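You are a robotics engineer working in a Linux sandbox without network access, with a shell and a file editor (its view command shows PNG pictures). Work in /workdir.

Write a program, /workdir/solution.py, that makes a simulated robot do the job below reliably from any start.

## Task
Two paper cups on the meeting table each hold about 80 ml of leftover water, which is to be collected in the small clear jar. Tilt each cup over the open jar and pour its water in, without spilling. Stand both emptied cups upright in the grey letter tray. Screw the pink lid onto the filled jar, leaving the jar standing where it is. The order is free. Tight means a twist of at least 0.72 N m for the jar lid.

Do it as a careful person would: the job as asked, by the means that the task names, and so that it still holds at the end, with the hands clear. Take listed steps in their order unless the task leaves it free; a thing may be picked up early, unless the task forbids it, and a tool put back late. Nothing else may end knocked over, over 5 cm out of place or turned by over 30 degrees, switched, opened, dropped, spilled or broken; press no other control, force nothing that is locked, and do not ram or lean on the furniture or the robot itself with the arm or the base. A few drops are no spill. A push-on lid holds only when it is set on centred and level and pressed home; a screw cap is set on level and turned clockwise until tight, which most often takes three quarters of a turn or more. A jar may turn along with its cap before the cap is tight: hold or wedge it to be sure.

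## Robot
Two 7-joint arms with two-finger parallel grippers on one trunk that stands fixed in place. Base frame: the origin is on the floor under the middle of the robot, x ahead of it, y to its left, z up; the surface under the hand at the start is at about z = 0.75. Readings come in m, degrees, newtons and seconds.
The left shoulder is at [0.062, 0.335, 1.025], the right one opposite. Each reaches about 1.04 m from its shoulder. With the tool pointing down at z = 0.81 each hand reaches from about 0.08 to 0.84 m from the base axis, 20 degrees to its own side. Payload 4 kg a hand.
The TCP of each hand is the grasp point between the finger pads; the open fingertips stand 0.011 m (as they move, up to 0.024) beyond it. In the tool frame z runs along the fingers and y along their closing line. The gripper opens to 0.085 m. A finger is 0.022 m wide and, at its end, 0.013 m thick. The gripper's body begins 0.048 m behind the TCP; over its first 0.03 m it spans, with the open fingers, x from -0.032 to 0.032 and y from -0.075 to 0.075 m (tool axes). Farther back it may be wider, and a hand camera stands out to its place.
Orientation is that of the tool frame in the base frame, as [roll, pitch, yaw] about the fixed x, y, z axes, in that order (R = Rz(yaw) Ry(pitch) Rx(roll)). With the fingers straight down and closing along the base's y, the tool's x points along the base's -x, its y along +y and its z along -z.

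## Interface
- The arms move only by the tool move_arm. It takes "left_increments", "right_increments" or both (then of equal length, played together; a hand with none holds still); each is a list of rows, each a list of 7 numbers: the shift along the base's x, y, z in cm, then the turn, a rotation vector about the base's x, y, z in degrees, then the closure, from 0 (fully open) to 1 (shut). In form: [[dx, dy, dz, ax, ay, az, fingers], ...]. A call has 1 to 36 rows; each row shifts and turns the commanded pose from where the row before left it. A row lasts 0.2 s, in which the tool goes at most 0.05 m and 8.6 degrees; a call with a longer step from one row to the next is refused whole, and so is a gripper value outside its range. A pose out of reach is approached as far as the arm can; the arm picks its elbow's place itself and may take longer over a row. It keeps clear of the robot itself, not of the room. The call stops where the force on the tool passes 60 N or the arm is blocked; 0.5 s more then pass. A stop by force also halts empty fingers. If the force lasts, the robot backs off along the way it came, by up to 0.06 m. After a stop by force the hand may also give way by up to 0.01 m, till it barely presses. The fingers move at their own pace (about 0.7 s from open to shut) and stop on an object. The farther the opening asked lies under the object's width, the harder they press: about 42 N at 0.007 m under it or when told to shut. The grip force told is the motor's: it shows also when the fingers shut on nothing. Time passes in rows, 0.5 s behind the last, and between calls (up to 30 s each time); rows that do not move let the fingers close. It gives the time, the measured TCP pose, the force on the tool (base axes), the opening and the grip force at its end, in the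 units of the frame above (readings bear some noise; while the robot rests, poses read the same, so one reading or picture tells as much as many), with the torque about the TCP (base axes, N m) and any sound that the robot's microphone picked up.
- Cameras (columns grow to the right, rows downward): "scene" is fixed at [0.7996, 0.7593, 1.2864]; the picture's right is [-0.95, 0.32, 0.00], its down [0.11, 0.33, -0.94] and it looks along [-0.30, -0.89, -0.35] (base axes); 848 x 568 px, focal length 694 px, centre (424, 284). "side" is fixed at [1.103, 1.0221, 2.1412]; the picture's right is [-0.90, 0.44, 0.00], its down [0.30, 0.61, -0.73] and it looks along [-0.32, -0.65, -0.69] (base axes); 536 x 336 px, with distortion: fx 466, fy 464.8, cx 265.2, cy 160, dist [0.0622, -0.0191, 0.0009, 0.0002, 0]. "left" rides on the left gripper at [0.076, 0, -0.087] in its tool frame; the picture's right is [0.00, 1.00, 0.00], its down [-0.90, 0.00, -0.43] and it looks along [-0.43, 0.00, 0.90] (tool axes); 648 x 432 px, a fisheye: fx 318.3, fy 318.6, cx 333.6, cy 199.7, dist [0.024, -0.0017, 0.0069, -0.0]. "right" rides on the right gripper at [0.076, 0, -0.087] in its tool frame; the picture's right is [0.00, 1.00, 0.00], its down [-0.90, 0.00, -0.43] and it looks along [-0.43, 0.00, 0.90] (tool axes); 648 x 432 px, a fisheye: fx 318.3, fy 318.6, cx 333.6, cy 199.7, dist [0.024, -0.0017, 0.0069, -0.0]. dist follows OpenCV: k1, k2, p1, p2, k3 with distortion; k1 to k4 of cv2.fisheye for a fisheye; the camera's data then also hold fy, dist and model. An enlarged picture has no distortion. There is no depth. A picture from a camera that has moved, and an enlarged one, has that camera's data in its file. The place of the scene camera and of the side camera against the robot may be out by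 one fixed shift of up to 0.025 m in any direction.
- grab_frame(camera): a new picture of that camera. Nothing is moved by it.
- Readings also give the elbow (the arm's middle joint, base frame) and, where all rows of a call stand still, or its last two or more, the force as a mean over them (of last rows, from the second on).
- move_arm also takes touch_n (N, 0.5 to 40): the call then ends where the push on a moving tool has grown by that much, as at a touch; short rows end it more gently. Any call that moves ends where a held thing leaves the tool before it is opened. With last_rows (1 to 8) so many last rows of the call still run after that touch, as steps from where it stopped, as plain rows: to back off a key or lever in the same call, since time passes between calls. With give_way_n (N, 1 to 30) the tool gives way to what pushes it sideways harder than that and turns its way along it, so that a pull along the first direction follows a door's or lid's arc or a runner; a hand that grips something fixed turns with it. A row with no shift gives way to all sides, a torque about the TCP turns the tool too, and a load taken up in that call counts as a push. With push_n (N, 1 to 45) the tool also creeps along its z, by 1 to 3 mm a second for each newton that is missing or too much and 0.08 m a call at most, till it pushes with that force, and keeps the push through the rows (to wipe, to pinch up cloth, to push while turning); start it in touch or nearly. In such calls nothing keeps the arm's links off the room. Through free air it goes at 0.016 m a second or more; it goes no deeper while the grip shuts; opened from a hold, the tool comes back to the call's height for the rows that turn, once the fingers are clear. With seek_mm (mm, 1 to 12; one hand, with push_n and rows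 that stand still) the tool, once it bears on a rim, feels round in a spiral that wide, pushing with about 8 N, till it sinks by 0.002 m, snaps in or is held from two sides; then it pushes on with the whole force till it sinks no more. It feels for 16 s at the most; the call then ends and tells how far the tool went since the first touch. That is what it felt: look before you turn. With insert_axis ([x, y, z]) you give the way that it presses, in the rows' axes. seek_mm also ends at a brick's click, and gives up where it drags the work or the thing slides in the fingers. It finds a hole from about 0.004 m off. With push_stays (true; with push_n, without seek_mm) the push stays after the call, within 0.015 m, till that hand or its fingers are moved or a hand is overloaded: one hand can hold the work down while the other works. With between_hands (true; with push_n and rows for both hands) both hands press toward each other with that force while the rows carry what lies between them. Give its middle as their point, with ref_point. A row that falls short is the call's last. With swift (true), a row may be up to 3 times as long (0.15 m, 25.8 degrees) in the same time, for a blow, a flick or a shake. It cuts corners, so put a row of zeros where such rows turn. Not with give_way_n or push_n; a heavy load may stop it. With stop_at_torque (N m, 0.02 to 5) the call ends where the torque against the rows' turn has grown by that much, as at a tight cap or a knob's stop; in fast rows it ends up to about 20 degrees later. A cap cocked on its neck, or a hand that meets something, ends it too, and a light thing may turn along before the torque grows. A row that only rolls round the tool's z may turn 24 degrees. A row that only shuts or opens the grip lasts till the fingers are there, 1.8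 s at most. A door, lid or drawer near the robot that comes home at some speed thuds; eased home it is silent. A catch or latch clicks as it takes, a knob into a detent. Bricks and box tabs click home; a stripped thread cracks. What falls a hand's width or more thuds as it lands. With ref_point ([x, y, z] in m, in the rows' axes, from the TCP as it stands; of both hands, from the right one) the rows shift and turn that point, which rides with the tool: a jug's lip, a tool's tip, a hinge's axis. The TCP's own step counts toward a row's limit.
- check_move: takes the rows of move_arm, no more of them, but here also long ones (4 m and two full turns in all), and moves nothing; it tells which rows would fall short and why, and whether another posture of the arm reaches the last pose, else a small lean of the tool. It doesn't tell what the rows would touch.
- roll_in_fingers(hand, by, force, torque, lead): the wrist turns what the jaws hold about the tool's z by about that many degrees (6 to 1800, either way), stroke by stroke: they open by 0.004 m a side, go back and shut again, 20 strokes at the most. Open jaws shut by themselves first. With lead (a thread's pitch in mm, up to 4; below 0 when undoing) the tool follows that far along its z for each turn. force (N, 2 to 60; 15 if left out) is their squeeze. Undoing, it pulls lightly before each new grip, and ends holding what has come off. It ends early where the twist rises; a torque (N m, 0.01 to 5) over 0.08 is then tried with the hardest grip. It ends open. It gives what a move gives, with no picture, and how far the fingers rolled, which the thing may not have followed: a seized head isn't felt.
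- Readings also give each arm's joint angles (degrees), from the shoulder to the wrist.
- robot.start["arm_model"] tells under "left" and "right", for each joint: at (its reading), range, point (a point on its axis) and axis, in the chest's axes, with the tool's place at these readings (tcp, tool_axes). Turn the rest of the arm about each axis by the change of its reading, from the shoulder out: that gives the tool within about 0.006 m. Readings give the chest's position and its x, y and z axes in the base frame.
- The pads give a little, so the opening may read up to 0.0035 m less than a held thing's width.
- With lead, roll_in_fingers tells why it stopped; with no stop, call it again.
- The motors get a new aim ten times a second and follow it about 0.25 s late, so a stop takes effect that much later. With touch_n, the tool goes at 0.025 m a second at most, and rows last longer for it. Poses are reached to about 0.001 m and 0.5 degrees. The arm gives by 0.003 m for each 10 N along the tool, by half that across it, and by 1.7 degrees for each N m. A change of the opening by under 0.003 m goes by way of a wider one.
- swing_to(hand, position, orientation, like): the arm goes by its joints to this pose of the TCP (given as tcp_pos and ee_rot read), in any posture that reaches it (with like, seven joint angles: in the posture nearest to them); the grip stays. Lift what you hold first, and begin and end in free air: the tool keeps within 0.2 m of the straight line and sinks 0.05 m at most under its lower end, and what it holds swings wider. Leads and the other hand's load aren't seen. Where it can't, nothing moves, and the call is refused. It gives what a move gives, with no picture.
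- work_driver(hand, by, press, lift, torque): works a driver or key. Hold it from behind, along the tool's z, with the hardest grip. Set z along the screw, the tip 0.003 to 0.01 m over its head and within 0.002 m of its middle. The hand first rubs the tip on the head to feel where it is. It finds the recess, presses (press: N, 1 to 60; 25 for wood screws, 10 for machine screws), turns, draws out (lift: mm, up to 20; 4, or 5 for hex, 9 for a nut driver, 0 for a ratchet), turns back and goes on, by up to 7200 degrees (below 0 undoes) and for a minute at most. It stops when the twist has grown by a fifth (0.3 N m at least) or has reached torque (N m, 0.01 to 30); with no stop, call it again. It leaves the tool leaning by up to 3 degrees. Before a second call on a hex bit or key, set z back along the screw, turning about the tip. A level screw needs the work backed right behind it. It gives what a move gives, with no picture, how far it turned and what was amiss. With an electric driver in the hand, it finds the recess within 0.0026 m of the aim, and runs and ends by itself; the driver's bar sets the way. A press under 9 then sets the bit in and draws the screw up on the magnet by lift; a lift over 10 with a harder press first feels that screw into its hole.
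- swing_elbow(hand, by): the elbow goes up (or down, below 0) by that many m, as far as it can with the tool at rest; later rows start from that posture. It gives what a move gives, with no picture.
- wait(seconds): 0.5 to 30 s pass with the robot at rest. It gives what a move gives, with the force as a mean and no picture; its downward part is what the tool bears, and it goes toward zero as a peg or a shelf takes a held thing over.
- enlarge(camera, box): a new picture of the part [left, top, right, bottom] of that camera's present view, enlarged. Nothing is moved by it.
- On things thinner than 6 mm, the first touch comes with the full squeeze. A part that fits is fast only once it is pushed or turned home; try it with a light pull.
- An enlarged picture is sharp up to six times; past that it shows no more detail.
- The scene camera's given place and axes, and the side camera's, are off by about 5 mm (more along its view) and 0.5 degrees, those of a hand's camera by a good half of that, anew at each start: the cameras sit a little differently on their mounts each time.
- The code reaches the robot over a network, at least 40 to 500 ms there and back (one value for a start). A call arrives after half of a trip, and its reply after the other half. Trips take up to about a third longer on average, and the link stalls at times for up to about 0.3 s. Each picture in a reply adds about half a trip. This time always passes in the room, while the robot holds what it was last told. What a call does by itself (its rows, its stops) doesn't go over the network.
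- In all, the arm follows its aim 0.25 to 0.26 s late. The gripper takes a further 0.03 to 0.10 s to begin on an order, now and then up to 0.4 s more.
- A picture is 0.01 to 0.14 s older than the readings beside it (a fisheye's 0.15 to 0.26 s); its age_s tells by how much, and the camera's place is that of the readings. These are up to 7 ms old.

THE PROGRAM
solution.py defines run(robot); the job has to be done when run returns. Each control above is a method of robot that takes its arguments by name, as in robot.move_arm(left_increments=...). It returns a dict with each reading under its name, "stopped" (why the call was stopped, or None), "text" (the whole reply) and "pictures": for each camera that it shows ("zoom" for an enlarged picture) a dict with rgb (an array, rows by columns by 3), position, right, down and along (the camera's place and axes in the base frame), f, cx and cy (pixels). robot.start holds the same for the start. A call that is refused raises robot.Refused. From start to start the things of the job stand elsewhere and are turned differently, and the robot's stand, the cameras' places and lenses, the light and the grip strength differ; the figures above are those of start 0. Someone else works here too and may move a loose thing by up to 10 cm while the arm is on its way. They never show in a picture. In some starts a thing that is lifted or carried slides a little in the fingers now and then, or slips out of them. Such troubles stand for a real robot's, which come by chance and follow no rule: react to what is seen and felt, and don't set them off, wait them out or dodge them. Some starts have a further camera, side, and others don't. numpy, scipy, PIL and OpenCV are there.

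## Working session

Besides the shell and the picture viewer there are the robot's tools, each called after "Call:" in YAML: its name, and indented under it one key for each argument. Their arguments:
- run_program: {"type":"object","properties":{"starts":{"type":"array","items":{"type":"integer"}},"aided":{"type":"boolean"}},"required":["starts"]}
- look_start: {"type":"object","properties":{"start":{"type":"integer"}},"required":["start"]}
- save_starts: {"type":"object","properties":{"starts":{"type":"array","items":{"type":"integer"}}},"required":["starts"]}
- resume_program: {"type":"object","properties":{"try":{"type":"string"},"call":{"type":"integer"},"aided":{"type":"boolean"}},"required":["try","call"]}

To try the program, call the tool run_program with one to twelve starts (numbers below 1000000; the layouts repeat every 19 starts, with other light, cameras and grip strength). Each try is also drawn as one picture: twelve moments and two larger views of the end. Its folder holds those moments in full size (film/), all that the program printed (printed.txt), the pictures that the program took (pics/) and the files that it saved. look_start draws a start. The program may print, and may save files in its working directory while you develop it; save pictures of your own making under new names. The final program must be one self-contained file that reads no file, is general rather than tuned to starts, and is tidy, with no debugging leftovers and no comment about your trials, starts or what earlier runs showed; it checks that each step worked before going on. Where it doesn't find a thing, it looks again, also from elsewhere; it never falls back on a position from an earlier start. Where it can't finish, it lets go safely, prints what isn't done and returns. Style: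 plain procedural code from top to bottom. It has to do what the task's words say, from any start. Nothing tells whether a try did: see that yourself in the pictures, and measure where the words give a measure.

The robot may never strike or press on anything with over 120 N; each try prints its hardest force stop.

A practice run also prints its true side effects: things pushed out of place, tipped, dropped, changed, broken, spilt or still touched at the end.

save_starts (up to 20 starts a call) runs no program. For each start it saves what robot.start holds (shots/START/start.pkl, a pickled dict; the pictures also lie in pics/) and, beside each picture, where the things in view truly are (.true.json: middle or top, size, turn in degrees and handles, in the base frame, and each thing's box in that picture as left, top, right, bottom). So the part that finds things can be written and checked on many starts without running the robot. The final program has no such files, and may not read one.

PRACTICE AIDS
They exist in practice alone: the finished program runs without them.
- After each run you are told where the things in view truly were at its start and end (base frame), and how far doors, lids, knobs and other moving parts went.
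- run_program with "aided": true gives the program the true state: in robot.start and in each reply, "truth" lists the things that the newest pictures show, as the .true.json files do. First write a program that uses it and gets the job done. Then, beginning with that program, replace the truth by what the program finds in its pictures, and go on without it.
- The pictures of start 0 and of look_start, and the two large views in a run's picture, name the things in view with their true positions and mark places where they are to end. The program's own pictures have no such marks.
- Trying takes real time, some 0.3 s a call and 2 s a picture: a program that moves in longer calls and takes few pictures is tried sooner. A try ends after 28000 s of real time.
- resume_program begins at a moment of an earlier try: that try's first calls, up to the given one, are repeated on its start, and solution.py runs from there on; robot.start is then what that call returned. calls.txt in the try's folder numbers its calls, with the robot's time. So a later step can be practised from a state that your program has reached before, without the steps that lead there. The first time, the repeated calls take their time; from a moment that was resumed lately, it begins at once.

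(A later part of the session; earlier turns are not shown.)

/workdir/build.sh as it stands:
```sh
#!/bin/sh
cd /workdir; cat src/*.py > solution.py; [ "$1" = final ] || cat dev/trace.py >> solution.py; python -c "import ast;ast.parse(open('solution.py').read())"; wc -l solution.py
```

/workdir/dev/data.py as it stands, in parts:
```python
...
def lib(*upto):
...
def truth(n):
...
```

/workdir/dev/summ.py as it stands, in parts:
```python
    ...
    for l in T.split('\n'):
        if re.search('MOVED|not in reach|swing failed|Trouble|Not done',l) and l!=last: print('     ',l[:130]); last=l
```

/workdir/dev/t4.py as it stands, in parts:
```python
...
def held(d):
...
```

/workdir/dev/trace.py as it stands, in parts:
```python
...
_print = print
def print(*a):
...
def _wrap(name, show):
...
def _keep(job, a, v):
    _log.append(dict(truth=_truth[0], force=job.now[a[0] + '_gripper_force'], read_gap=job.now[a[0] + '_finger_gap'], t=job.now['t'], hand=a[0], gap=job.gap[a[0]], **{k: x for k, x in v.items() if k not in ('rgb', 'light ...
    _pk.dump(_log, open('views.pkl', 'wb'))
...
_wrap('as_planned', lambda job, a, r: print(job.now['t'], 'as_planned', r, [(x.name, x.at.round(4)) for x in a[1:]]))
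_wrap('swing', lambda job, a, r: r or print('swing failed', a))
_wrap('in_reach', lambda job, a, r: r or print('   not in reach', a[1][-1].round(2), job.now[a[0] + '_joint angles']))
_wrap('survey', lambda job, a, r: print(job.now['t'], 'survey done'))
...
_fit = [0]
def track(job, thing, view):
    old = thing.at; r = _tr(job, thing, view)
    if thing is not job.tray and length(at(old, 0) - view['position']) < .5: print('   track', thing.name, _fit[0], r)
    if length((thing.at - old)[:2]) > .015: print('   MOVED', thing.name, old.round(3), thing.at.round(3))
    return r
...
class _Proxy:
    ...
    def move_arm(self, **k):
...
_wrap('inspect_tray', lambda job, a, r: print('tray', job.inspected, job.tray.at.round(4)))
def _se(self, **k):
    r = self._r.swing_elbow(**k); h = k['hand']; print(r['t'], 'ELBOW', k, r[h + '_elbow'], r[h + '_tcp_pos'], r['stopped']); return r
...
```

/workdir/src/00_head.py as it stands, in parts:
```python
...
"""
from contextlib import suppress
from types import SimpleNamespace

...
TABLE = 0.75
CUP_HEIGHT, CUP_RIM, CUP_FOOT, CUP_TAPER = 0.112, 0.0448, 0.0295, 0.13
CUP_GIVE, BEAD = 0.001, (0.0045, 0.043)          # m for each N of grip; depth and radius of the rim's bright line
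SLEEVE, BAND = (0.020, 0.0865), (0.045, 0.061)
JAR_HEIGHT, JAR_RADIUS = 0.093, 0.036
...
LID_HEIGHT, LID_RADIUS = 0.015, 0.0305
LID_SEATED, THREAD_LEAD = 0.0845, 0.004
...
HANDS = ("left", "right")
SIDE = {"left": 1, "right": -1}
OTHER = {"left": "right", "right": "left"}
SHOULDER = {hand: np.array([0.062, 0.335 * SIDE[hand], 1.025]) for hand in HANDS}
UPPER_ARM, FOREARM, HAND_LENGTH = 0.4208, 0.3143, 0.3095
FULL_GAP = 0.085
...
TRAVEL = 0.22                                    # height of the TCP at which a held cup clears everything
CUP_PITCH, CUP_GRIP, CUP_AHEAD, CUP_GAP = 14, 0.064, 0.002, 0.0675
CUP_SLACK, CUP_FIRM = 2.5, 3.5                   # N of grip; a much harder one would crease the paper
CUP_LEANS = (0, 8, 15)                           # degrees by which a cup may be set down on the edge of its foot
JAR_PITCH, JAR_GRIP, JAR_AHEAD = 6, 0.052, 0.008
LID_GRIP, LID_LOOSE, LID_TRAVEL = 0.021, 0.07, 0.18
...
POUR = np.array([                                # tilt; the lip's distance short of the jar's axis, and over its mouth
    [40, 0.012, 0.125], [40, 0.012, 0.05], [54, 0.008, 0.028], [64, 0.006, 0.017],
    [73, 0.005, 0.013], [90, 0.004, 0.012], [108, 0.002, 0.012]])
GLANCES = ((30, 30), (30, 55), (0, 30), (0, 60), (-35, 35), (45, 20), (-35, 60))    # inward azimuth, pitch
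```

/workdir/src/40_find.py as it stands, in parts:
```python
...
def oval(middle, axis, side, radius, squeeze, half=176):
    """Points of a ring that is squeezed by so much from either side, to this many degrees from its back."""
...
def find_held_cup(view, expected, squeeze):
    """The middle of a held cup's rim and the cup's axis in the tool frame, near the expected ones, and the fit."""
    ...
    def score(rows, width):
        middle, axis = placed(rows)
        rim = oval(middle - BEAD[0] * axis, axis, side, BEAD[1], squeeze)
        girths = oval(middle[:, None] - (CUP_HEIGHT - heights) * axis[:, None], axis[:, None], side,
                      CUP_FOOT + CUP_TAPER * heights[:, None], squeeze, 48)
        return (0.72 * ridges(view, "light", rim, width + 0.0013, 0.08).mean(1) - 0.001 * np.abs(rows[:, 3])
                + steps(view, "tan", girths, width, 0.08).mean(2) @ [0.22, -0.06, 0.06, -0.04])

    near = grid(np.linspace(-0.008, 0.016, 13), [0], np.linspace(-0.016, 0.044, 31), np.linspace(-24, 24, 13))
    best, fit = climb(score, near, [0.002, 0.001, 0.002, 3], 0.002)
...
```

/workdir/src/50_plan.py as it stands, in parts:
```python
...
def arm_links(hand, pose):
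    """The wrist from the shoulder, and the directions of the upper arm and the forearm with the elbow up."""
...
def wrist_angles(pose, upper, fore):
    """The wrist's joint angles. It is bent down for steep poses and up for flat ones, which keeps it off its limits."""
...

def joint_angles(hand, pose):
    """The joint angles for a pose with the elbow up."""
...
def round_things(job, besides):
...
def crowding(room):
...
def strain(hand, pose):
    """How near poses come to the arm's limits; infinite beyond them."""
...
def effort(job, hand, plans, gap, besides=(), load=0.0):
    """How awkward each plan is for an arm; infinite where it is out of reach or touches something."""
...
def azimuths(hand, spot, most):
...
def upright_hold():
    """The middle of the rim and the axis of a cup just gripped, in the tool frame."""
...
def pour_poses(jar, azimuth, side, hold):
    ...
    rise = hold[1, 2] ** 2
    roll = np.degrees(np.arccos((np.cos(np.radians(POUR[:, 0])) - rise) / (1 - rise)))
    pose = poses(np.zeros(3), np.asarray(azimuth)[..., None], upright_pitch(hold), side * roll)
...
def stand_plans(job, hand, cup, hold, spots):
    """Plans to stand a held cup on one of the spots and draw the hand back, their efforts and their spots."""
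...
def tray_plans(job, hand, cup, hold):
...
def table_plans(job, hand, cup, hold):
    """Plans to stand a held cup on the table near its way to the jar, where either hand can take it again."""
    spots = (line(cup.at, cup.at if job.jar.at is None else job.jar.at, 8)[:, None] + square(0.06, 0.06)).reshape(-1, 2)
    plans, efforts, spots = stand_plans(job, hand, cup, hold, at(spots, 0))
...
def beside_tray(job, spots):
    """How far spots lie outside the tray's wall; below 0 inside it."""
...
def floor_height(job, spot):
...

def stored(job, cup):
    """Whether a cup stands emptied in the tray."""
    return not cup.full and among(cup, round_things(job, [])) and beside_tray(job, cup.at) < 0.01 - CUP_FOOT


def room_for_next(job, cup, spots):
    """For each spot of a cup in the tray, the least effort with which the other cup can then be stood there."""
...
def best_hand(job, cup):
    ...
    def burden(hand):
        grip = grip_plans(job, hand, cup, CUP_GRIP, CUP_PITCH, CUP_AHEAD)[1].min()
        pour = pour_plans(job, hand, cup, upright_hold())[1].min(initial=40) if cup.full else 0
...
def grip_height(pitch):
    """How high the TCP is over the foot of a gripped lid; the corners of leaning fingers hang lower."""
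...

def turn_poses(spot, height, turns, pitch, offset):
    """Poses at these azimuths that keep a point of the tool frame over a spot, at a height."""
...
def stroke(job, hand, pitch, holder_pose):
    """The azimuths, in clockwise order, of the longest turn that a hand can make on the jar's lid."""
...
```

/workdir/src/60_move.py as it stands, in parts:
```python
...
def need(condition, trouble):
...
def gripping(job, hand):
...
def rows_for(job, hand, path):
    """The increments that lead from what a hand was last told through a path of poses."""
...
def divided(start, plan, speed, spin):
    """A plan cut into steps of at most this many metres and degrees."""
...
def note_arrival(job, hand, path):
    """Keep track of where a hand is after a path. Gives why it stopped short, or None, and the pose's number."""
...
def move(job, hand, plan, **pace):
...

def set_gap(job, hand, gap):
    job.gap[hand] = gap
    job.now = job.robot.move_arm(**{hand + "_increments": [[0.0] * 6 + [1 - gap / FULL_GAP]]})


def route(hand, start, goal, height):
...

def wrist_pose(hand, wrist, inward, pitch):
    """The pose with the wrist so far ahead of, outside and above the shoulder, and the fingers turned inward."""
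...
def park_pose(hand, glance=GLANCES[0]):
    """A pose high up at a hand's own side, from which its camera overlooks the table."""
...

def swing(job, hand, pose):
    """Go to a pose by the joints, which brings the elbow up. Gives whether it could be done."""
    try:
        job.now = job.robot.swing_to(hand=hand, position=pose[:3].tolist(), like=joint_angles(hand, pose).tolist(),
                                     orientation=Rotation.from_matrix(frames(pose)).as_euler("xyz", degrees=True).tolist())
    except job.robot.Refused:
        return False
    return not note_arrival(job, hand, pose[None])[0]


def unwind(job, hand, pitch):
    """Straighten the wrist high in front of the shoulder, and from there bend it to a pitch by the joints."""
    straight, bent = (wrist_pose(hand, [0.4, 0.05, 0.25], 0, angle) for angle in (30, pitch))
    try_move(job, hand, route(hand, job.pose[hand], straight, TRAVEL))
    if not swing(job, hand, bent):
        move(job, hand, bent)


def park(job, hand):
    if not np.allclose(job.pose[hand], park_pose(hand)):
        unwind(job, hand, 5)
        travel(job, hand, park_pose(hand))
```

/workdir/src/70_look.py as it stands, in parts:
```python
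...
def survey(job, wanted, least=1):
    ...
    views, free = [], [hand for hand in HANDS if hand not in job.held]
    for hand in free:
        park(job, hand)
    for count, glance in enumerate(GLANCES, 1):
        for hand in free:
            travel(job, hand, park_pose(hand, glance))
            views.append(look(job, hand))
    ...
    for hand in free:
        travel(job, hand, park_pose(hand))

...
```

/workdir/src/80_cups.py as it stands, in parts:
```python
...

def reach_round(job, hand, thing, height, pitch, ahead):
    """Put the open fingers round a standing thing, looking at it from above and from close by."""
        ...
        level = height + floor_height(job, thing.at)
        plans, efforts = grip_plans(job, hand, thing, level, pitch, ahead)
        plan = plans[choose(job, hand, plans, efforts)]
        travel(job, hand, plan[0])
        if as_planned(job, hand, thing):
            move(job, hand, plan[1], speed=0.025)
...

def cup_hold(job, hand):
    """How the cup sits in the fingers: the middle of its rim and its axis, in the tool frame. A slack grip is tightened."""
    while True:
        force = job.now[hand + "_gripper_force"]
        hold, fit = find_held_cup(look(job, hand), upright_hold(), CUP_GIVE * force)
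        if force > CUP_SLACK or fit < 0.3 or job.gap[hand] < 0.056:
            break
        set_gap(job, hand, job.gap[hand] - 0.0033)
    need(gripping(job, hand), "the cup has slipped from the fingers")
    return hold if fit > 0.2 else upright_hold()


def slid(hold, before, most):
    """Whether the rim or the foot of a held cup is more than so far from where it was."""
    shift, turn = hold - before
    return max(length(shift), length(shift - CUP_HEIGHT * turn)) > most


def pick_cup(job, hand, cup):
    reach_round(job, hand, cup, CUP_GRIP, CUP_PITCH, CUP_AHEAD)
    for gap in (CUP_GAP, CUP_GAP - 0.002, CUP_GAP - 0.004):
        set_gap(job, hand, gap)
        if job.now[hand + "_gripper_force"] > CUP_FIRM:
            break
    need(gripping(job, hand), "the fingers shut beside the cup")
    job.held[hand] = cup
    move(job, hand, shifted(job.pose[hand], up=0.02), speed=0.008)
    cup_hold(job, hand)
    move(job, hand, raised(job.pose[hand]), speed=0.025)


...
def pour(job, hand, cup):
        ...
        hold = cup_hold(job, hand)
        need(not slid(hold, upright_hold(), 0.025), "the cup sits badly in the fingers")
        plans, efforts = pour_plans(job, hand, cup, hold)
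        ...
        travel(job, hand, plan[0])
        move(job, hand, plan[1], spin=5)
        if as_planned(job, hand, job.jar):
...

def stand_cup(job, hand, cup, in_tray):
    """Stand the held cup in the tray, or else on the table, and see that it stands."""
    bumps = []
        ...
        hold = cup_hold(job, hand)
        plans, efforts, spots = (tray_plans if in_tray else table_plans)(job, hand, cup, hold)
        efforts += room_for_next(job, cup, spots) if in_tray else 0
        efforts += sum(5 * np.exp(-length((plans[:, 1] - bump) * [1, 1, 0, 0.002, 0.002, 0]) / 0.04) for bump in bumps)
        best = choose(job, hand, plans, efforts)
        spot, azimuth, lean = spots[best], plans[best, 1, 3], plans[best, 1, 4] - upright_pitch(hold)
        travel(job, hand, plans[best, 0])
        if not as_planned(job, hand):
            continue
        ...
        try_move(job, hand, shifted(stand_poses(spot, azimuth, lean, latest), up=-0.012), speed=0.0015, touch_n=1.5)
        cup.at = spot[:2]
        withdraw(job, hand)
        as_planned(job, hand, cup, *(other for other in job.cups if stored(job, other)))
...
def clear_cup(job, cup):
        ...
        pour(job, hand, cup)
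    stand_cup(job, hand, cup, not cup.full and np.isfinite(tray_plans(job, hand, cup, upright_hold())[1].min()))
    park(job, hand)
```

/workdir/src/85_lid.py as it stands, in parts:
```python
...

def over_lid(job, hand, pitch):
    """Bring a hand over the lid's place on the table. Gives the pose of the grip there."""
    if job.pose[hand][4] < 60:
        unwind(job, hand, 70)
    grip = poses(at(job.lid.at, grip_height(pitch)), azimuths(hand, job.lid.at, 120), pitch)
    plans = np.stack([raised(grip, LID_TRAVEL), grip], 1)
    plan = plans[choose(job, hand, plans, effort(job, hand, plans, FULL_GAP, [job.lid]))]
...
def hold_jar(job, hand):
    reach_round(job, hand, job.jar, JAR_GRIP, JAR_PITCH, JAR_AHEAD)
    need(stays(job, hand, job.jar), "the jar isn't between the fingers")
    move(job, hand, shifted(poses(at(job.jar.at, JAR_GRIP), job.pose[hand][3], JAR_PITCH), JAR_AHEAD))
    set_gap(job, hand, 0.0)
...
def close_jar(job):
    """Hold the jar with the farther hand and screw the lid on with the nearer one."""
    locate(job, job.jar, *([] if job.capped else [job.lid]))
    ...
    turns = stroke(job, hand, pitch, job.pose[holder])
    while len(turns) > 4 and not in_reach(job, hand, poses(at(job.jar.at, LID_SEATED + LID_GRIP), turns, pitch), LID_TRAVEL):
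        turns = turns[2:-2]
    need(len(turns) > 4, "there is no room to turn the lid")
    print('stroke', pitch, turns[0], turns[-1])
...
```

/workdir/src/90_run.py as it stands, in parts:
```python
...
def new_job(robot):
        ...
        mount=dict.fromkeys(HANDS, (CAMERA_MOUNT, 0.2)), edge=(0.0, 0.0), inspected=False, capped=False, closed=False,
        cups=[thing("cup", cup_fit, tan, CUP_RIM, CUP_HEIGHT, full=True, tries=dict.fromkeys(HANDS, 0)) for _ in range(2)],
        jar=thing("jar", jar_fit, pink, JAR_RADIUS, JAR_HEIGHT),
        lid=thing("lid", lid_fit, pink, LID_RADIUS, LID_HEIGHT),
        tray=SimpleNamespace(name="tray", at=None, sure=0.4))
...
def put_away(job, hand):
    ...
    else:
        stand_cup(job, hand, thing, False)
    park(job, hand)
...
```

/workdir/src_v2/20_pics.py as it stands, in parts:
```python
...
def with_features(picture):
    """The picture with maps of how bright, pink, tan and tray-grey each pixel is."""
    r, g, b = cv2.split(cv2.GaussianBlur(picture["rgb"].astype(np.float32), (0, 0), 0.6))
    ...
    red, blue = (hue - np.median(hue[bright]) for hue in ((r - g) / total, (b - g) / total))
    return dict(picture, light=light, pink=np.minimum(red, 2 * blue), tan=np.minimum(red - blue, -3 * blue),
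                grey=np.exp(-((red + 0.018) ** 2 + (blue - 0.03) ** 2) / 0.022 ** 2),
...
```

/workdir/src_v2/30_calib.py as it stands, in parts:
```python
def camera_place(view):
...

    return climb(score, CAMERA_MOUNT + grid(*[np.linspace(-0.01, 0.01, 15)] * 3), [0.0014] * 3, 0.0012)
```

```bash
cd /workdir && cat > /tmp/ed.py <<'E'
import re
def sub(f,a,b,n=1):
    s=open('/workdir/src/'+f).read(); assert s.count(a)>=1,(f,a); open('/workdir/src/'+f,'w').write(s.replace(a,b) if n==0 else s.replace(a,b,n))
def fun(f,name,new):
    s=open('/workdir/src/'+f).read()+'\n\n'; m=re.search(r'^def '+name+r'\(.*?\n\n\n',s,flags=re.S|re.M); assert m,(f,name)
    s=s[:m.start()]+(new.strip('\n')+'\n\n\n' if new else '')+s[m.end():]; open('/workdir/src/'+f,'w').write(s.rstrip('\n')+'\n')
E
cp /tmp/ed.py dev/ed.py; python - <<'E'
import sys; sys.path[:0]=['dev']
from ed import *
sub('00_head.py',"CUP_GIVE, BEAD = 0.001, (0.0045, 0.043)          # m for each N of grip; depth and radius of the rim's bright line","CUP_GIVE = 0.001                                 # m for each N of grip")
sub('00_head.py',"CUP_PITCH, CUP_GRIP, CUP_AHEAD, CUP_GAP = 14, 0.064, 0.002, 0.0675","CUP_PITCH, CUP_GRIP, CUP_AHEAD, CUP_GAP = 14, 0.064, 0.002, 0.0685")
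sub('00_head.py',"CUP_SLACK, CUP_FIRM = 2.5, 3.5                   # N of grip; a much harder one would crease the paper","CUP_SLACK, CUP_FIRM, CUP_WEDGED = 2.3, 3.3, 6.0  # N of grip; a much harder one creases the paper")
sub('20_pics.py',"maps of how bright, pink, tan and tray-grey each pixel is","maps of how bright, rough, pink, tan and tray-grey each pixel is")
sub('20_pics.py',"    return dict(picture, light=light, pink=","    rough = np.tanh(cv2.GaussianBlur(np.abs(light - cv2.GaussianBlur(light, (0, 0), 2)), (0, 0), 1.5) / 0.03)\n    return dict(picture, light=light, rough=rough, pink=")
sub('30_calib.py',"np.linspace(-0.01, 0.01, 15)","np.linspace(-0.0112, 0.0112, 17)")
sub('40_find.py',"rim = oval(middle - BEAD[0] * axis, axis, side, BEAD[1], squeeze)","rim = oval(middle - 0.0015 * axis, axis, side, CUP_RIM, squeeze)")
sub('40_find.py','''        return (0.72 * ridges(view, "light", rim, width + 0.0013, 0.08).mean(1) - 0.001 * np.abs(rows[:, 3])
''','''        return (0.72 * ridges(view, "rough", rim, width + 0.0035, 0.4).mean(1) - np.abs(rows) @ [4, 0, 0, 0.002]
''')
sub('40_find.py',"grid(np.linspace(-0.008, 0.016, 13), [0], np.linspace(-0.016, 0.044, 31), np.linspace(-24, 24, 13))","grid(np.linspace(-0.006, 0.014, 11), [0], np.linspace(-0.04, 0.04, 41), np.linspace(-20, 20, 11))")
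fun('50_plan.py','joint_angles','''
def joint_angles(hand, pose, present):
    """The joint angles for a pose with the elbow up. A nearly straight wrist bends the way that is nearer to the present."""
    wrist, upper, fore = arm_links(hand, pose)
    angles = np.array([bearing(wrist), np.degrees(np.arctan2(upper @ heading(bearing(wrist)), upper[2])), 0,
                       np.degrees(np.arccos(upper @ fore)), *wrist_angles(pose, upper, fore)])
    angles *= [-1, 1, 1, 1, 1, 1, 1] if hand == "left" else [1, 1, -1, 1, -1, 1, -1]
    flipped = angles * [1, 1, 1, 1, 1, -1, 1] - np.sign(angles) * [0, 0, 0, 0, 180, 0, 180]
    return flipped if abs(angles[5]) < 25 and length(flipped - present) < length(angles - present) else angles
''')
fun('50_plan.py','grip_plans','''
def grip_poses(job, thing, azimuth, lean):
    """The poses of the fingers round a cup or the jar. A hand that leans more keeps farther back, clear of the rim."""
    height, pitch, ahead = thing.grip
    spot = at(thing.at, height + floor_height(job, thing.at))
    return poses(spot - (ahead + 0.0007 * np.asarray(lean)[..., None]) * heading(azimuth), azimuth, pitch + lean)


def grip_plans(job, hand, thing):
    """Plans to come down behind a cup or the jar and put the open fingers round it, and their efforts."""
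    turns, leans = grid(azimuths(hand, thing.at, 120), CUP_LEANS if floor_height(job, thing.at) else [0]).T
    grip = grip_poses(job, thing, turns, leans)
    before = shifted(grip, 0.08, 0.03 + 0.001 * leans[:, None])
    plans = np.stack([raised(before), before, grip], 1)
    return plans, effort(job, hand, plans, FULL_GAP, [thing]) + strain(hand, raised(grip)) + 0.15 * leans
''')
sub('50_plan.py',"grip = grip_plans(job, hand, cup, CUP_GRIP, CUP_PITCH, CUP_AHEAD)[1].min()","grip = grip_plans(job, hand, cup)[1].min()")
sub('50_plan.py',"roll = np.degrees(np.arccos((np.cos(np.radians(POUR[:, 0])) - rise) / (1 - rise)))","roll = np.degrees(np.arccos(((np.cos(np.radians(POUR[:, 0])) - rise) / (1 - rise)).clip(-1, 1)))")
fun('50_plan.py','table_plans','''
def table_plans(job, hand, cup, hold, near):
    """Plans to stand a held cup on the table beside its way to the jar, the nearer to a point the better."""
    spots = (line(cup.at, job.jar.at, 8)[:, None] + square(0.06, 0.06)).reshape(-1, 2)
    plans, efforts, spots = stand_plans(job, hand, cup, hold, at(spots, 0))
    room = np.minimum(spots @ heading(job.edge[0]) - job.edge[1] - 0.05, beside_tray(job, spots[:, :2]) - CUP_RIM)
    return plans, efforts + crowding(room) + length(spots[:, :2] - near) / 0.08, spots
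''')
sub('50_plan.py',"line(cup.at, job.jar.at, 8)","line(cup.at, cup.at if job.jar.at is None else job.jar.at, 8)")
fun('50_plan.py','stored','''
def stored(job, cup):
    """Whether a cup has been emptied and set down in the tray, and still stands there."""
    return not cup.full and cup.set_down and cup.at is not None and beside_tray(job, cup.at) < 0.01 - CUP_FOOT
''')
sub('50_plan.py','def turn_poses(','''def lid_plans(job, hand, pitch):
    """Plans to come down on the lid, and their efforts."""
    grip = poses(at(job.lid.at, grip_height(pitch) + floor_height(job, job.lid.at)), azimuths(hand, job.lid.at, 120), pitch)
    plans = np.stack([raised(grip, LID_TRAVEL), grip], 1)
    return plans, effort(job, hand, plans, FULL_GAP, [job.lid])


def turn_poses(''')
s=open('src/50_plan.py').read()+'''

def best_for_lid(job):
    """The hand, and its pitch, that can both pick the lid up and make long strokes while the other one holds the jar."""
    def burden(option):
        hand, pitch = option
        plans, efforts = grip_plans(job, OTHER[hand], job.jar)
        steps = min(len(stroke(job, hand, pitch, plans[efforts.argmin(), -1])), 25) - 4
        pick = 0 if job.capped else lid_plans(job, hand, pitch)[1].min()
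        return efforts.min() + pick + 40 / max(steps, 0.1) + 0.04 * (90 - pitch) + job.lid.tries.count(option)

    return min(((hand, pitch) for hand in HANDS for pitch in (90, 80, 72, 65)), key=burden)
'''; open('src/50_plan.py','w').write(s)

# moving
fun('60_move.py','set_gap','''
def set_gap(job, hand, gap):
    job.gap[hand] = gap
    job.now = job.robot.move_arm(**{hand + "_increments": [[0.0] * 6 + [1 - gap / FULL_GAP]] * 3})
''')
for n in ('route','travel','withdraw','in_reach','choose','wrist_pose','park_pose','swing','unwind','park'): fun('60_move.py',n,'')
s=open('src/60_move.py').read()+'''

def swing(job, hand, pose):
    """Go to a pose by the joints, into the posture with the elbow up. Gives whether it could be done."""
    like = joint_angles(hand, pose, job.now[hand + "_joint angles"])
    try:
        job.now = job.robot.swing_to(hand=hand, position=pose[:3].tolist(), like=like.tolist(),
                                     orientation=Rotation.from_matrix(frames(pose)).as_euler("xyz", degrees=True).tolist())
    except job.robot.Refused:
        return False
    return not note_arrival(job, hand, pose[None])[0]


def wrist_pose(hand, wrist, inward, pitch):
    """The pose with the wrist so far ahead of, outside and above the shoulder, and the fingers turned inward."""
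    pose = poses(SHOULDER[hand] + np.multiply(wrist, [1, SIDE[hand], 1]), -inward * SIDE[hand], pitch)
    pose[:3] += HAND_LENGTH * frames(pose)[:, 2]
    return pose


def route(hand, start, goal, stage):
    """Poses round the shoulder, so many degrees apart. Between flat and steep ones the wrist straightens high in front."""
    if (start[4] > 60) != (goal[4] > 60):
        first, last = (wrist_pose(hand, [0.4, 0.05, 0.25], 0, 70 if pose[4] > 60 else 5) for pose in (start, goal))
        return [*route(hand, start, first, stage), last, *route(hand, last, goal, stage)]
    ends = np.array([start, goal])
    count = int(np.ceil(np.abs((goal - start) * [140, 140, 140, 1, 1, 1]).max() / stage - 0.01)) + 1
    wrists = (ends[:, :3] - HAND_LENGTH * frames(ends)[..., 2] - SHOULDER[hand])[:, :2]
    way = line(start, goal, count)
    wrist = SHOULDER[hand] + np.linspace(*length(wrists), count)[:, None] * heading(np.linspace(*bearing(wrists), count))
    way[:, :2] = (wrist + HAND_LENGTH * frames(way)[..., 2])[:, :2]
    return way[1:]


def travel(job, hand, goal, height=TRAVEL):
    """Go up, over all things and down to a pose. The way over goes by the joints, since rows let the elbow sink in turns."""
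    if job.pose[hand][2] < TABLE + height - 0.002:
        move(job, hand, raised(job.pose[hand], height), speed=0.025)
    for pose in route(hand, job.pose[hand], raised(goal, height), 22 if hand in job.held else 50):
        if not swing(job, hand, pose):
            move(job, hand, pose)
    if goal[2] < TABLE + height - 0.002:
        move(job, hand, goal, speed=0.025)


def park(job, hand, glance=GLANCES[0]):
    """Bring a hand high up at its own side, from where its camera overlooks the table."""
    travel(job, hand, wrist_pose(hand, [0.15, 0.26, 0.36], *glance))


def in_reach(job, hand, plan):
    path = divided(job.pose[hand], plan, 0.02, 5)
    path = path[np.linspace(0, len(path) - 1, min(len(path), 36)).round().astype(int)]
    return "fall short" not in job.robot.check_move(**rows_for(job, hand, path))["text"]


def choose(job, hand, plans, efforts, height=TRAVEL):
    """Go to the beginning of the easiest plan that the arm can follow, and give its number."""
    efforts = efforts.copy()
    for _ in range(8):
        best = efforts.argmin()
        if not np.isfinite(efforts[best]):
            break
        travel(job, hand, plans[best, 0], height)
        if in_reach(job, hand, plans[best]):
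            return best
        efforts += 3 * np.exp(-length(plans[:, -1, 3:] - plans[best, -1, 3:]) / 20)
        efforts[best] = np.inf
    raise RuntimeError(f"the {hand} arm finds no way")


def withdraw(job, hand):
    """Open the fingers, draw them back from a cup or jar that stands between them, and go up."""
    steep = job.pose[hand][4] > 60
    job.held.pop(hand, None)
    set_gap(job, hand, LID_LOOSE if steep else FULL_GAP)
    if not steep and job.pose[hand][2] < TABLE + CUP_HEIGHT + 0.03:
        if any(length(thing.at - job.pose[hand][:2]) < 0.06 for thing in round_things(job, [])):
            move(job, hand, shifted(job.pose[hand], 0.075, 0.035), speed=0.008)
    move(job, hand, raised(job.pose[hand], LID_TRAVEL if steep else TRAVEL), speed=0.02)
    if steep:
        set_gap(job, hand, FULL_GAP)
'''; open('src/60_move.py','w').write(s)
sub('00_head.py','from contextlib import suppress\n','')
sub('70_look.py','''    for hand in free:
        park(job, hand)
    for count''','    for count')
sub('70_look.py','travel(job, hand, park_pose(hand, glance))','park(job, hand, glance)')
sub('70_look.py','travel(job, hand, park_pose(hand))','park(job, hand)')
fun('80_cups.py','reach_round','''
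def reach_round(job, hand, thing):
    """Put the open fingers round a cup or the jar, looking at it from above and from close by."""
    for _ in range(6):
        plans, efforts = grip_plans(job, hand, thing)
        plan = plans[choose(job, hand, plans, efforts)]
        if as_planned(job, hand, thing):
            move(job, hand, plan[1], speed=0.025)
            if stays(job, hand, thing):
                grip = grip_poses(job, thing, plan[2, 3], plan[2, 4] - thing.grip[1])
                move(job, hand, [grip + 0.7 * (plan[1] - plan[2]), grip], speed=0.012)
                return
    raise RuntimeError(f"the {thing.name} wasn't found in one place for long enough")
''')
fun('80_cups.py','cup_hold','''
def cup_hold(job, hand):
    """How the cup sits in the fingers: the middle of its rim and its axis, in the tool frame.

    The cup tapers, so the grip is eased where it has slid down, and tightened where it has gone slack.
    """
    for _ in range(4):
        force = job.now[hand + "_gripper_force"]
        hold, fit = find_held_cup(look(job, hand), upright_hold(), CUP_GIVE * min(force, CUP_WEDGED))
        sunk = (upright_hold()[0] - hold[0]) @ hold[1]
        if force > CUP_WEDGED and sunk > 0.008 and job.gap[hand] < CUP_GAP + 2 * CUP_TAPER * sunk - 0.002:
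            set_gap(job, hand, job.gap[hand] + 0.0032)
        elif force < CUP_SLACK and fit > 0.4:
            set_gap(job, hand, job.gap[hand] - 0.0032)
        else:
            break
    need(gripping(job, hand), "the cup has slipped from the fingers")
    return hold if fit > 0.25 else upright_hold()
''')
fun('80_cups.py','pick_cup','''
def pick_cup(job, hand, cup):
    reach_round(job, hand, cup)
    for gap in CUP_GAP - np.array([0, 0.0015, 0.003, 0.0045]):
        set_gap(job, hand, gap)
        if job.now[hand + "_gripper_force"] > CUP_FIRM:
            break
    need(gripping(job, hand), "the fingers shut beside the cup")
    job.held[hand], cup.set_down = cup, False
    move(job, hand, shifted(job.pose[hand], up=0.025), speed=0.008)
    need(not slid(cup_hold(job, hand), upright_hold(), 0.012) or not cup.full, "the cup has slid in the fingers")
''')
sub('80_cups.py','''        travel(job, hand, plan[0])
        move(job, hand, plan[1], spin=5)''','''        move(job, hand, plan[1], spin=5)''')
sub('80_cups.py','''need(not slid(hold, upright_hold(), 0.025), "the cup sits badly in the fingers")''','''need(not slid(hold, upright_hold(), 0.018), "the cup has slid in the fingers")''')
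sub('80_cups.py','''def stand_cup(job, hand, cup, in_tray):
    """Stand the held cup in the tray, or else on the table, and see that it stands."""''','''def stand_cup(job, hand, cup, near=None):
    """Stand the held cup in the tray, or else on the table near a point, and see that it stands."""''')
sub('80_cups.py','''        plans, efforts, spots = (tray_plans if in_tray else table_plans)(job, hand, cup, hold)
        efforts += room_for_next(job, cup, spots) if in_tray else 0
''','''        plans, efforts, spots = tray_plans(job, hand, cup, hold) if near is None else table_plans(job, hand, cup, hold, near)
        efforts += room_for_next(job, cup, spots) if near is None else 0
''')
sub('80_cups.py','''        travel(job, hand, plans[best, 0])
''','')
sub('80_cups.py','        cup.at = spot[:2]\n','        cup.at, cup.set_down = spot[:2], True\n')
sub('80_cups.py','''    stand_cup(job, hand, cup, not cup.full and np.isfinite(tray_plans(job, hand, cup, upright_hold())[1].min()))
''','''    to_tray = not cup.full and np.isfinite(tray_plans(job, hand, cup, upright_hold())[1].min())
    stand_cup(job, hand, cup, None if to_tray else job.jar.at)
''')
fun('85_lid.py','over_lid','''
def over_lid(job, hand, pitch):
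    """Bring a hand over the lid's place. Gives the pose of the grip there."""
    plans, efforts = lid_plans(job, hand, pitch)
    return plans[choose(job, hand, plans, efforts, LID_TRAVEL), 1]
''')
sub('85_lid.py','reach_round(job, hand, job.jar, JAR_GRIP, JAR_PITCH, JAR_AHEAD)','reach_round(job, hand, job.jar)')
sub('85_lid.py','shifted(poses(at(job.jar.at, JAR_GRIP), job.pose[hand][3], JAR_PITCH), JAR_AHEAD)','grip_poses(job, job.jar, job.pose[hand][3], 0)')
s=open('src/85_lid.py').read()
a=s.index('    """Hold the jar with the farther'); b=s.index("    need(len(turns) > 4")
s=s[:a]+'''    """Hold the jar with one hand and screw the lid on with the other."""
    locate(job, job.jar, *([] if job.capped else [job.lid]))
    hand, pitch = best_for_lid(job)
    holder = OTHER[hand]
    job.lid.tries.append((hand, pitch))
    if not job.capped:
        pick_lid(job, hand, pitch)
    aside = at(job.jar.at, LID_TRAVEL) + 0.22 * heading(job.edge[0] + 90 * SIDE[hand])
    travel(job, hand, poses(aside, bearing(aside - SHOULDER[hand]), pitch), LID_TRAVEL)
    hold_jar(job, holder)

    turns = stroke(job, hand, pitch, job.pose[holder])
    while len(turns) > 4:
        plan = poses(at(job.jar.at, LID_SEATED + LID_GRIP), turns, pitch)
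        if in_reach(job, hand, np.vstack([raised(plan[0], LID_TRAVEL), plan])):
            break
        turns = turns[2:-2]
'''+s[b:]; open('src/85_lid.py','w').write(s)
sub('90_run.py','full=True, tries=dict.fromkeys(HANDS, 0)) for _ in range(2)],','grip=(CUP_GRIP, CUP_PITCH, CUP_AHEAD),\n                    full=True, set_down=False, tries=dict.fromkeys(HANDS, 0)) for _ in range(2)],')
sub('90_run.py','JAR_RADIUS, JAR_HEIGHT),','JAR_RADIUS, JAR_HEIGHT, grip=(JAR_GRIP, JAR_PITCH, JAR_AHEAD)),')
sub('90_run.py','LID_RADIUS, LID_HEIGHT),','LID_RADIUS, LID_HEIGHT, tries=[]),')
sub('90_run.py','stand_cup(job, hand, thing, False)','stand_cup(job, hand, thing, job.pose[hand][:2])')
s=open('dev/trace.py').read()
s=s.replace("'grey', 'colour')","'grey', 'colour', 'rough')")
s=s.replace("""    if thing is not job.tray and length(at(old, 0) - view['position']) < .5: print('   track', thing.name, _fit[0], r)
""","")
s=s[:s.index('def _se(')]+'''def _sw(self, **k):
    h = k['hand']
    try: r = self._r.swing_to(**k)
    except self._r.Refused as e:
        print('swing refused', str(e)[:150], np.round(k['position'], 2), np.round(k['like'])); raise
    _print(r['t'], h, 0, 'rows', r[h + '_tcp_pos'], 'elbow', r[h + '_elbow'], r[h + '_joint angles'], 'F', r[h + '_ft_force'], r[h + '_finger_gap'], r[h + '_gripper_force'], [l for l in r['text'].split('\\n') if not l.startswith(('t:', 'left_', 'right_', 'chest', 'left joints', 'right joints'))], file=_moves)
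    d = np.abs(np.array(r[h + '_joint angles']) - k['like'])
    if d[[1, 3, 5]].max() > 15: print(r['t'], 'swing odd', r[h + '_joint angles'], np.round(k['like']))
    return r
_Proxy.swing_to = _sw
'''
s=s.replace("_wrap('swing', lambda job, a, r: r or print('swing failed', a))\n","")
open('dev/trace.py','w').write(s)
s=open('dev/summ.py').read().replace('swing failed','swing'); open('dev/summ.py','w').write(s)
E
cat > dev/t3.py <<'E'
import sys,time; sys.path[:0]=['dev','.']
from data import *; G=lib(); globals().update(G)
np.set_printoptions(suppress=True,linewidth=200,precision=2)
def mkjob(n):
    T=truth(n); az=45 if n%19 in (15,16) else 0; job=new_job(SimpleNamespace(start=None))
    for c,p in zip(job.cups,T['cups']): c.at=p
    job.jar.at,job.lid.at,job.tray.at,job.edge=T['jar'],T['lid'],T['tray'],(az,heading(az)[:2]@T['lid']-.12)
    return job
if __name__=='__main__':
  for n in range(19):
    job=mkjob(n); s=f'{n}'
    for c in job.cups: c.at=None
    h,p=best_for_lid(job)
    P,E=grip_plans(job,OTHER[h],job.jar); print(n,h,p,'pick %.1f hold %.1f'%(lid_plans(job,h,p)[1].min(),E.min()),'az',P[E.argmin(),0,3].round(),'stroke',6*len(stroke(job,h,p,P[E.argmin(),-1])))
E
python dev/t3.py; ./build.sh
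```

```text
0 left 90 pick 0.2 hold 1.5 az 87.0 stroke 306
1 left 80 pick 0.4 hold 0.7 az 10.0 stroke 222
2 right 90 pick 0.2 hold 1.8 az -48.0 stroke 306
3 right 90 pick 0.3 hold 3.2 az -74.0 stroke 306
4 right 90 pick 0.6 hold 0.9 az -75.0 stroke 306
5 right 65 pick 0.0 hold 0.9 az -58.0 stroke 114
6 right 90 pick 0.5 hold 1.4 az -78.0 stroke 306
7 right 90 pick 0.6 hold 1.1 az -89.0 stroke 306
8 right 90 pick 1.0 hold 1.2 az -92.0 stroke 306
9 right 72 pick 0.0 hold 0.9 az -61.0 stroke 150
10 right 90 pick 0.1 hold 0.8 az -68.0 stroke 306
11 right 90 pick 0.8 hold 1.1 az -41.0 stroke 306
12 right 90 pick 0.4 hold 0.9 az -65.0 stroke 306
13 left 72 pick 0.1 hold 0.5 az 7.0 stroke 126
14 right 65 pick 0.0 hold 0.8 az -42.0 stroke 102
15 left 90 pick 0.3 hold 0.7 az 91.0 stroke 306
16 left 90 pick 0.4 hold 0.9 az 98.0 stroke 306
17 right 90 pick 0.1 hold 0.8 az -83.0 stroke 306
18 right 90 pick 0.1 hold 1.6 az -84.0 stroke 306
1327 solution.py
```

```bash
cd /workdir && python - <<'E'
import sys; sys.path[:0]=['dev']
from ed import *
sub('50_plan.py',"    return plans, effort(job, hand, plans, FULL_GAP, [thing]) + strain(hand, raised(grip)) + 0.15 * leans","    besides = [thing, job.lid] if thing is job.jar else [thing]\n    return plans, effort(job, hand, plans, FULL_GAP, besides) + strain(hand, raised(grip)) + 0.15 * leans")
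E
./build.sh
```

```text
1328 solution.py
```

Call:
run_program:
  starts: [101,103,107,108,109,110]

```text
start 101: the program ran to its end; ended at 434 s after 191 calls; force stops 0; side effects: none; picture: runs/017_start101/film.png
truly, at the start (base frame, m): paper cup middle [0.732, 0.199, 0.806], turned -143.0 degrees; plastic jar middle [0.556, 0.047, 0.796], turned 161.0 degrees; letter tray top [1.012, -0.191, 0.754], turned -73.0 degrees; paper cup middle [0.644, -0.409, 0.806], turned -161.0 degrees
truly, at the end (base frame, m): paper cup middle [1.05, -0.189, 0.81], turned -144.0 degrees; plastic jar middle [0.555, 0.051, 0.796], turned 146.0 degrees; letter tray top [1.012, -0.191, 0.754], turned -73.0 degrees; paper cup middle [0.939, -0.203, 0.81], turned -96.0 degrees
truly, parts that move: cable box lid turns from 0 (shut) to 105 (open) degrees: -0 at the start, -0 to -0 on the way, -0 at the end
The job is done.
done 434.1

start 103: the program ran to its end; ended at 540 s after 231 calls; force stops 0; side effects: none; picture: runs/017_start103/film.png
truly, at the start (base frame, m): paper cup middle [0.604, 0.142, 0.806], turned -137.0 degrees; plastic jar middle [0.466, -0.259, 0.796], turned -58.0 degrees; letter tray top [0.907, -0.326, 0.754], turned -146.0 degrees; paper cup middle [0.411, -0.474, 0.806], turned -165.0 degrees; jar lid middle [0.37, -0.2, 0.757], turned -90.0 degrees
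truly, at the end (base frame, m): paper cup middle [0.955, -0.384, 0.81], turned -156.0 degrees; plastic jar middle [0.466, -0.257, 0.796], turned -72.0 degrees; letter tray top [0.907, -0.326, 0.754], turned -146.0 degrees; paper cup middle [0.868, -0.245, 0.81], turned -148.0 degrees; jar lid middle [0.466, -0.257, 0.839], turned 143.0 degrees
truly, parts that move: cable box lid turns from 0 (shut) to 105 (open) degrees: -0 at the start, -0 to -0 on the way, -0 at the end; white pen button slides from 0 (shut) to 5 (open) mm: -0 at the start, -0 to -0 on the way, -0 at the end
Trouble: the cup has slid in the fingers
The job is done.
done 539.6

start 107: the program ran to its end; ended at 610 s after 260 calls; force stops 0; side effects: none; picture: runs/017_start107/film.png
truly, at the start (base frame, m): paper cup middle [0.747, 0.293, 0.806], turned 41.0 degrees; plastic jar middle [0.674, 0.0, 0.796], turned -156.0 degrees; letter tray top [0.985, -0.072, 0.754], turned -107.0 degrees; paper cup middle [0.774, -0.319, 0.806], turned -36.0 degrees; jar lid middle [0.57, -0.1, 0.757], turned -90.0 degrees
truly, at the end (base frame, m): paper cup middle [1.018, -0.093, 0.81], turned 66.0 degrees; plastic jar middle [0.673, 0.004, 0.796], turned -171.0 degrees; letter tray top [0.985, -0.072, 0.754], turned -107.0 degrees; paper cup middle [0.924, -0.019, 0.81], turned -50.0 degrees
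truly, parts that move: cable box lid turns from 0 (shut) to 105 (open) degrees: -0 at the start, -0 to -0 on the way, -0 at the end; white pen button slides from 0 (shut) to 5 (open) mm: -0 at the start, -0 to -0 on the way, -0 at the end
Trouble: the cup has slid in the fingers
Trouble: the cup has slid in the fingers
The job is done.
done 609.9

start 108: the program ran to its end; ended at 515 s after 190 calls; force stops 0; side effects: none; picture: runs/017_start108/film.png
truly, at the start (base frame, m): paper cup middle [0.605, 0.272, 0.806], turned -143.0 degrees; plastic jar middle [0.763, 0.092, 0.796], turned 32.0 degrees; letter tray top [0.912, -0.177, 0.754], turned 78.0 degrees; paper cup middle [0.789, -0.401, 0.806], turned 98.0 degrees; jar lid middle [0.62, -0.05, 0.757], turned -90.0 degrees
truly, at the end (base frame, m): paper cup middle [1.003, -0.185, 0.81], turned 166.0 degrees; plastic jar middle [0.761, 0.093, 0.796], turned 29.0 degrees; letter tray top [0.912, -0.177, 0.754], turned 78.0 degrees; paper cup middle [0.87, -0.156, 0.81], turned 109.0 degrees
truly, parts that move: cable box lid turns from 0 (shut) to 105 (open) degrees: -0 at the start, -0 to -0 on the way, -0 at the end
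The job is done.
done 514.6

start 109: the program ran to its end; ended at 482 s after 191 calls; force stops 0; side effects: none; picture: runs/017_start109/film.png
truly, at the start (base frame, m): paper cup middle [0.684, 0.421, 0.806], turned 45.0 degrees; plastic jar middle [0.782, -0.081, 0.796], turned -163.0 degrees; letter tray top [0.972, 0.029, 0.754], turned -179.0 degrees; paper cup middle [0.615, -0.402, 0.806], turned -34.0 degrees; jar lid middle [0.62, -0.05, 0.757], turned -90.0 degrees
truly, at the end (base frame, m): paper cup middle [0.994, 0.132, 0.81], turned 5.0 degrees; plastic jar middle [0.78, -0.081, 0.796], turned -172.0 degrees; letter tray top [0.972, 0.029, 0.754], turned -179.0 degrees; paper cup middle [0.98, -0.002, 0.81], turned 11.0 degrees
truly, parts that move: cable box lid turns from 0 (shut) to 105 (open) degrees: -0 at the start, -0 to -0 on the way, -0 at the end; side chair seat turns from 0 (shut) to 360 (open) degrees: -0 at the start, -0 to -0 on the way, -0 at the end
The job is done.
done 482.1

start 110: the program ran to its end; ended at 522 s after 228 calls; force stops 0; side effects: none; picture: runs/017_start110/film.png
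truly, at the start (base frame, m): paper cup middle [0.262, 0.533, 0.806], turned -123.0 degrees; plastic jar middle [0.543, 0.362, 0.796], turned -60.0 degrees; letter tray top [0.585, 0.866, 0.754], turned -162.0 degrees; paper cup middle [0.81, 0.326, 0.806], turned -16.0 degrees; jar lid middle [0.438, 0.438, 0.757], turned -45.0 degrees
truly, at the end (base frame, m): paper cup middle [0.628, 0.825, 0.81], turned 171.0 degrees; plastic jar middle [0.541, 0.362, 0.796], turned -73.0 degrees; letter tray top [0.585, 0.866, 0.754], turned -161.0 degrees; paper cup middle [0.588, 0.957, 0.81], turned 31.0 degrees; jar lid middle [0.541, 0.362, 0.839], turned -178.0 degrees
truly, parts that move: cable box lid turns from 0 (shut) to 105 (open) degrees: -0 at the start, -0 to -0 on the way, -0 at the end; white pen button slides from 0 (shut) to 5 (open) mm: -0 at the start, -0 to -0 on the way, -0 at the end
The job is done.
done 521.9
```

```bash
cd /workdir; python dev/summ.py runs/017_* | cut -c1-220 | head -70
```

```text
017_start101 elbow 1.0424 q3567 [ 56. 145. 103. 150.] w 0.98 0.74 ahead -0..1 up -3..-0 lean 13..16 fit 0.43 F 3.3..4.8 lid ['[ -1.9  -0.1 -22.2]']  [('282', '1.15')]
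017_start103 elbow 1.0562 q3567 [ 82. 145. 104. 152.] w 0.88 0.91 ahead -1..3 up -26..-1 lean 13..18 fit 0.47 F 4.1..5.7 lid ['[ -1.7  -0.5 -22.4]'] seek [('281', '1.24')]
      Trouble: the cup has slid in the fingers
017_start107 elbow 1.0419 q3567 [ 74. 145. 109. 150.] w 0.74 0.86 ahead 2..4 up -31..-1 lean 12..15 fit 0.40 F 2.3..5.4 lid ['[ -1.4  -0.4 -22.5]']  [('283', '1.16')]
      576.5r right hand out of reach, row 3 (row 3: joint 4 at its end ; short by 0.011 m and 0.0 degrees)']
      Trouble: the cup has slid in the fingers
017_start108 elbow 1.1119 q3567 [ 39. 145. 104.  96.] w 0.89 1.02 ahead 3..4 up -3..1 lean 12..12 fit 0.59 F 4.4..6.1 lid ['[ -1.   -0.2 -24.9]'] seek [('271', '1.23')]
017_start109 elbow 1.0627 q3567 [ 44. 145. 104.  96.] w 0.71 0.61 ahead 2..9 up -2..3 lean 9..13 fit 0.62 F 2.8..5.4 lid ['[ -1.4  -0.4 -23.9]']  [('275', '1.22')]
017_start110 elbow 1.0767 q3567 [ 74. 165. 104. 148.] w 0.77 0.6 ahead 2..2 up -3..-0 lean 12..13 fit 0.61 F 4.3..6.0 lid ['[ -2.3   0.5 -22.4]'] seek [('286', '1.19')]
```

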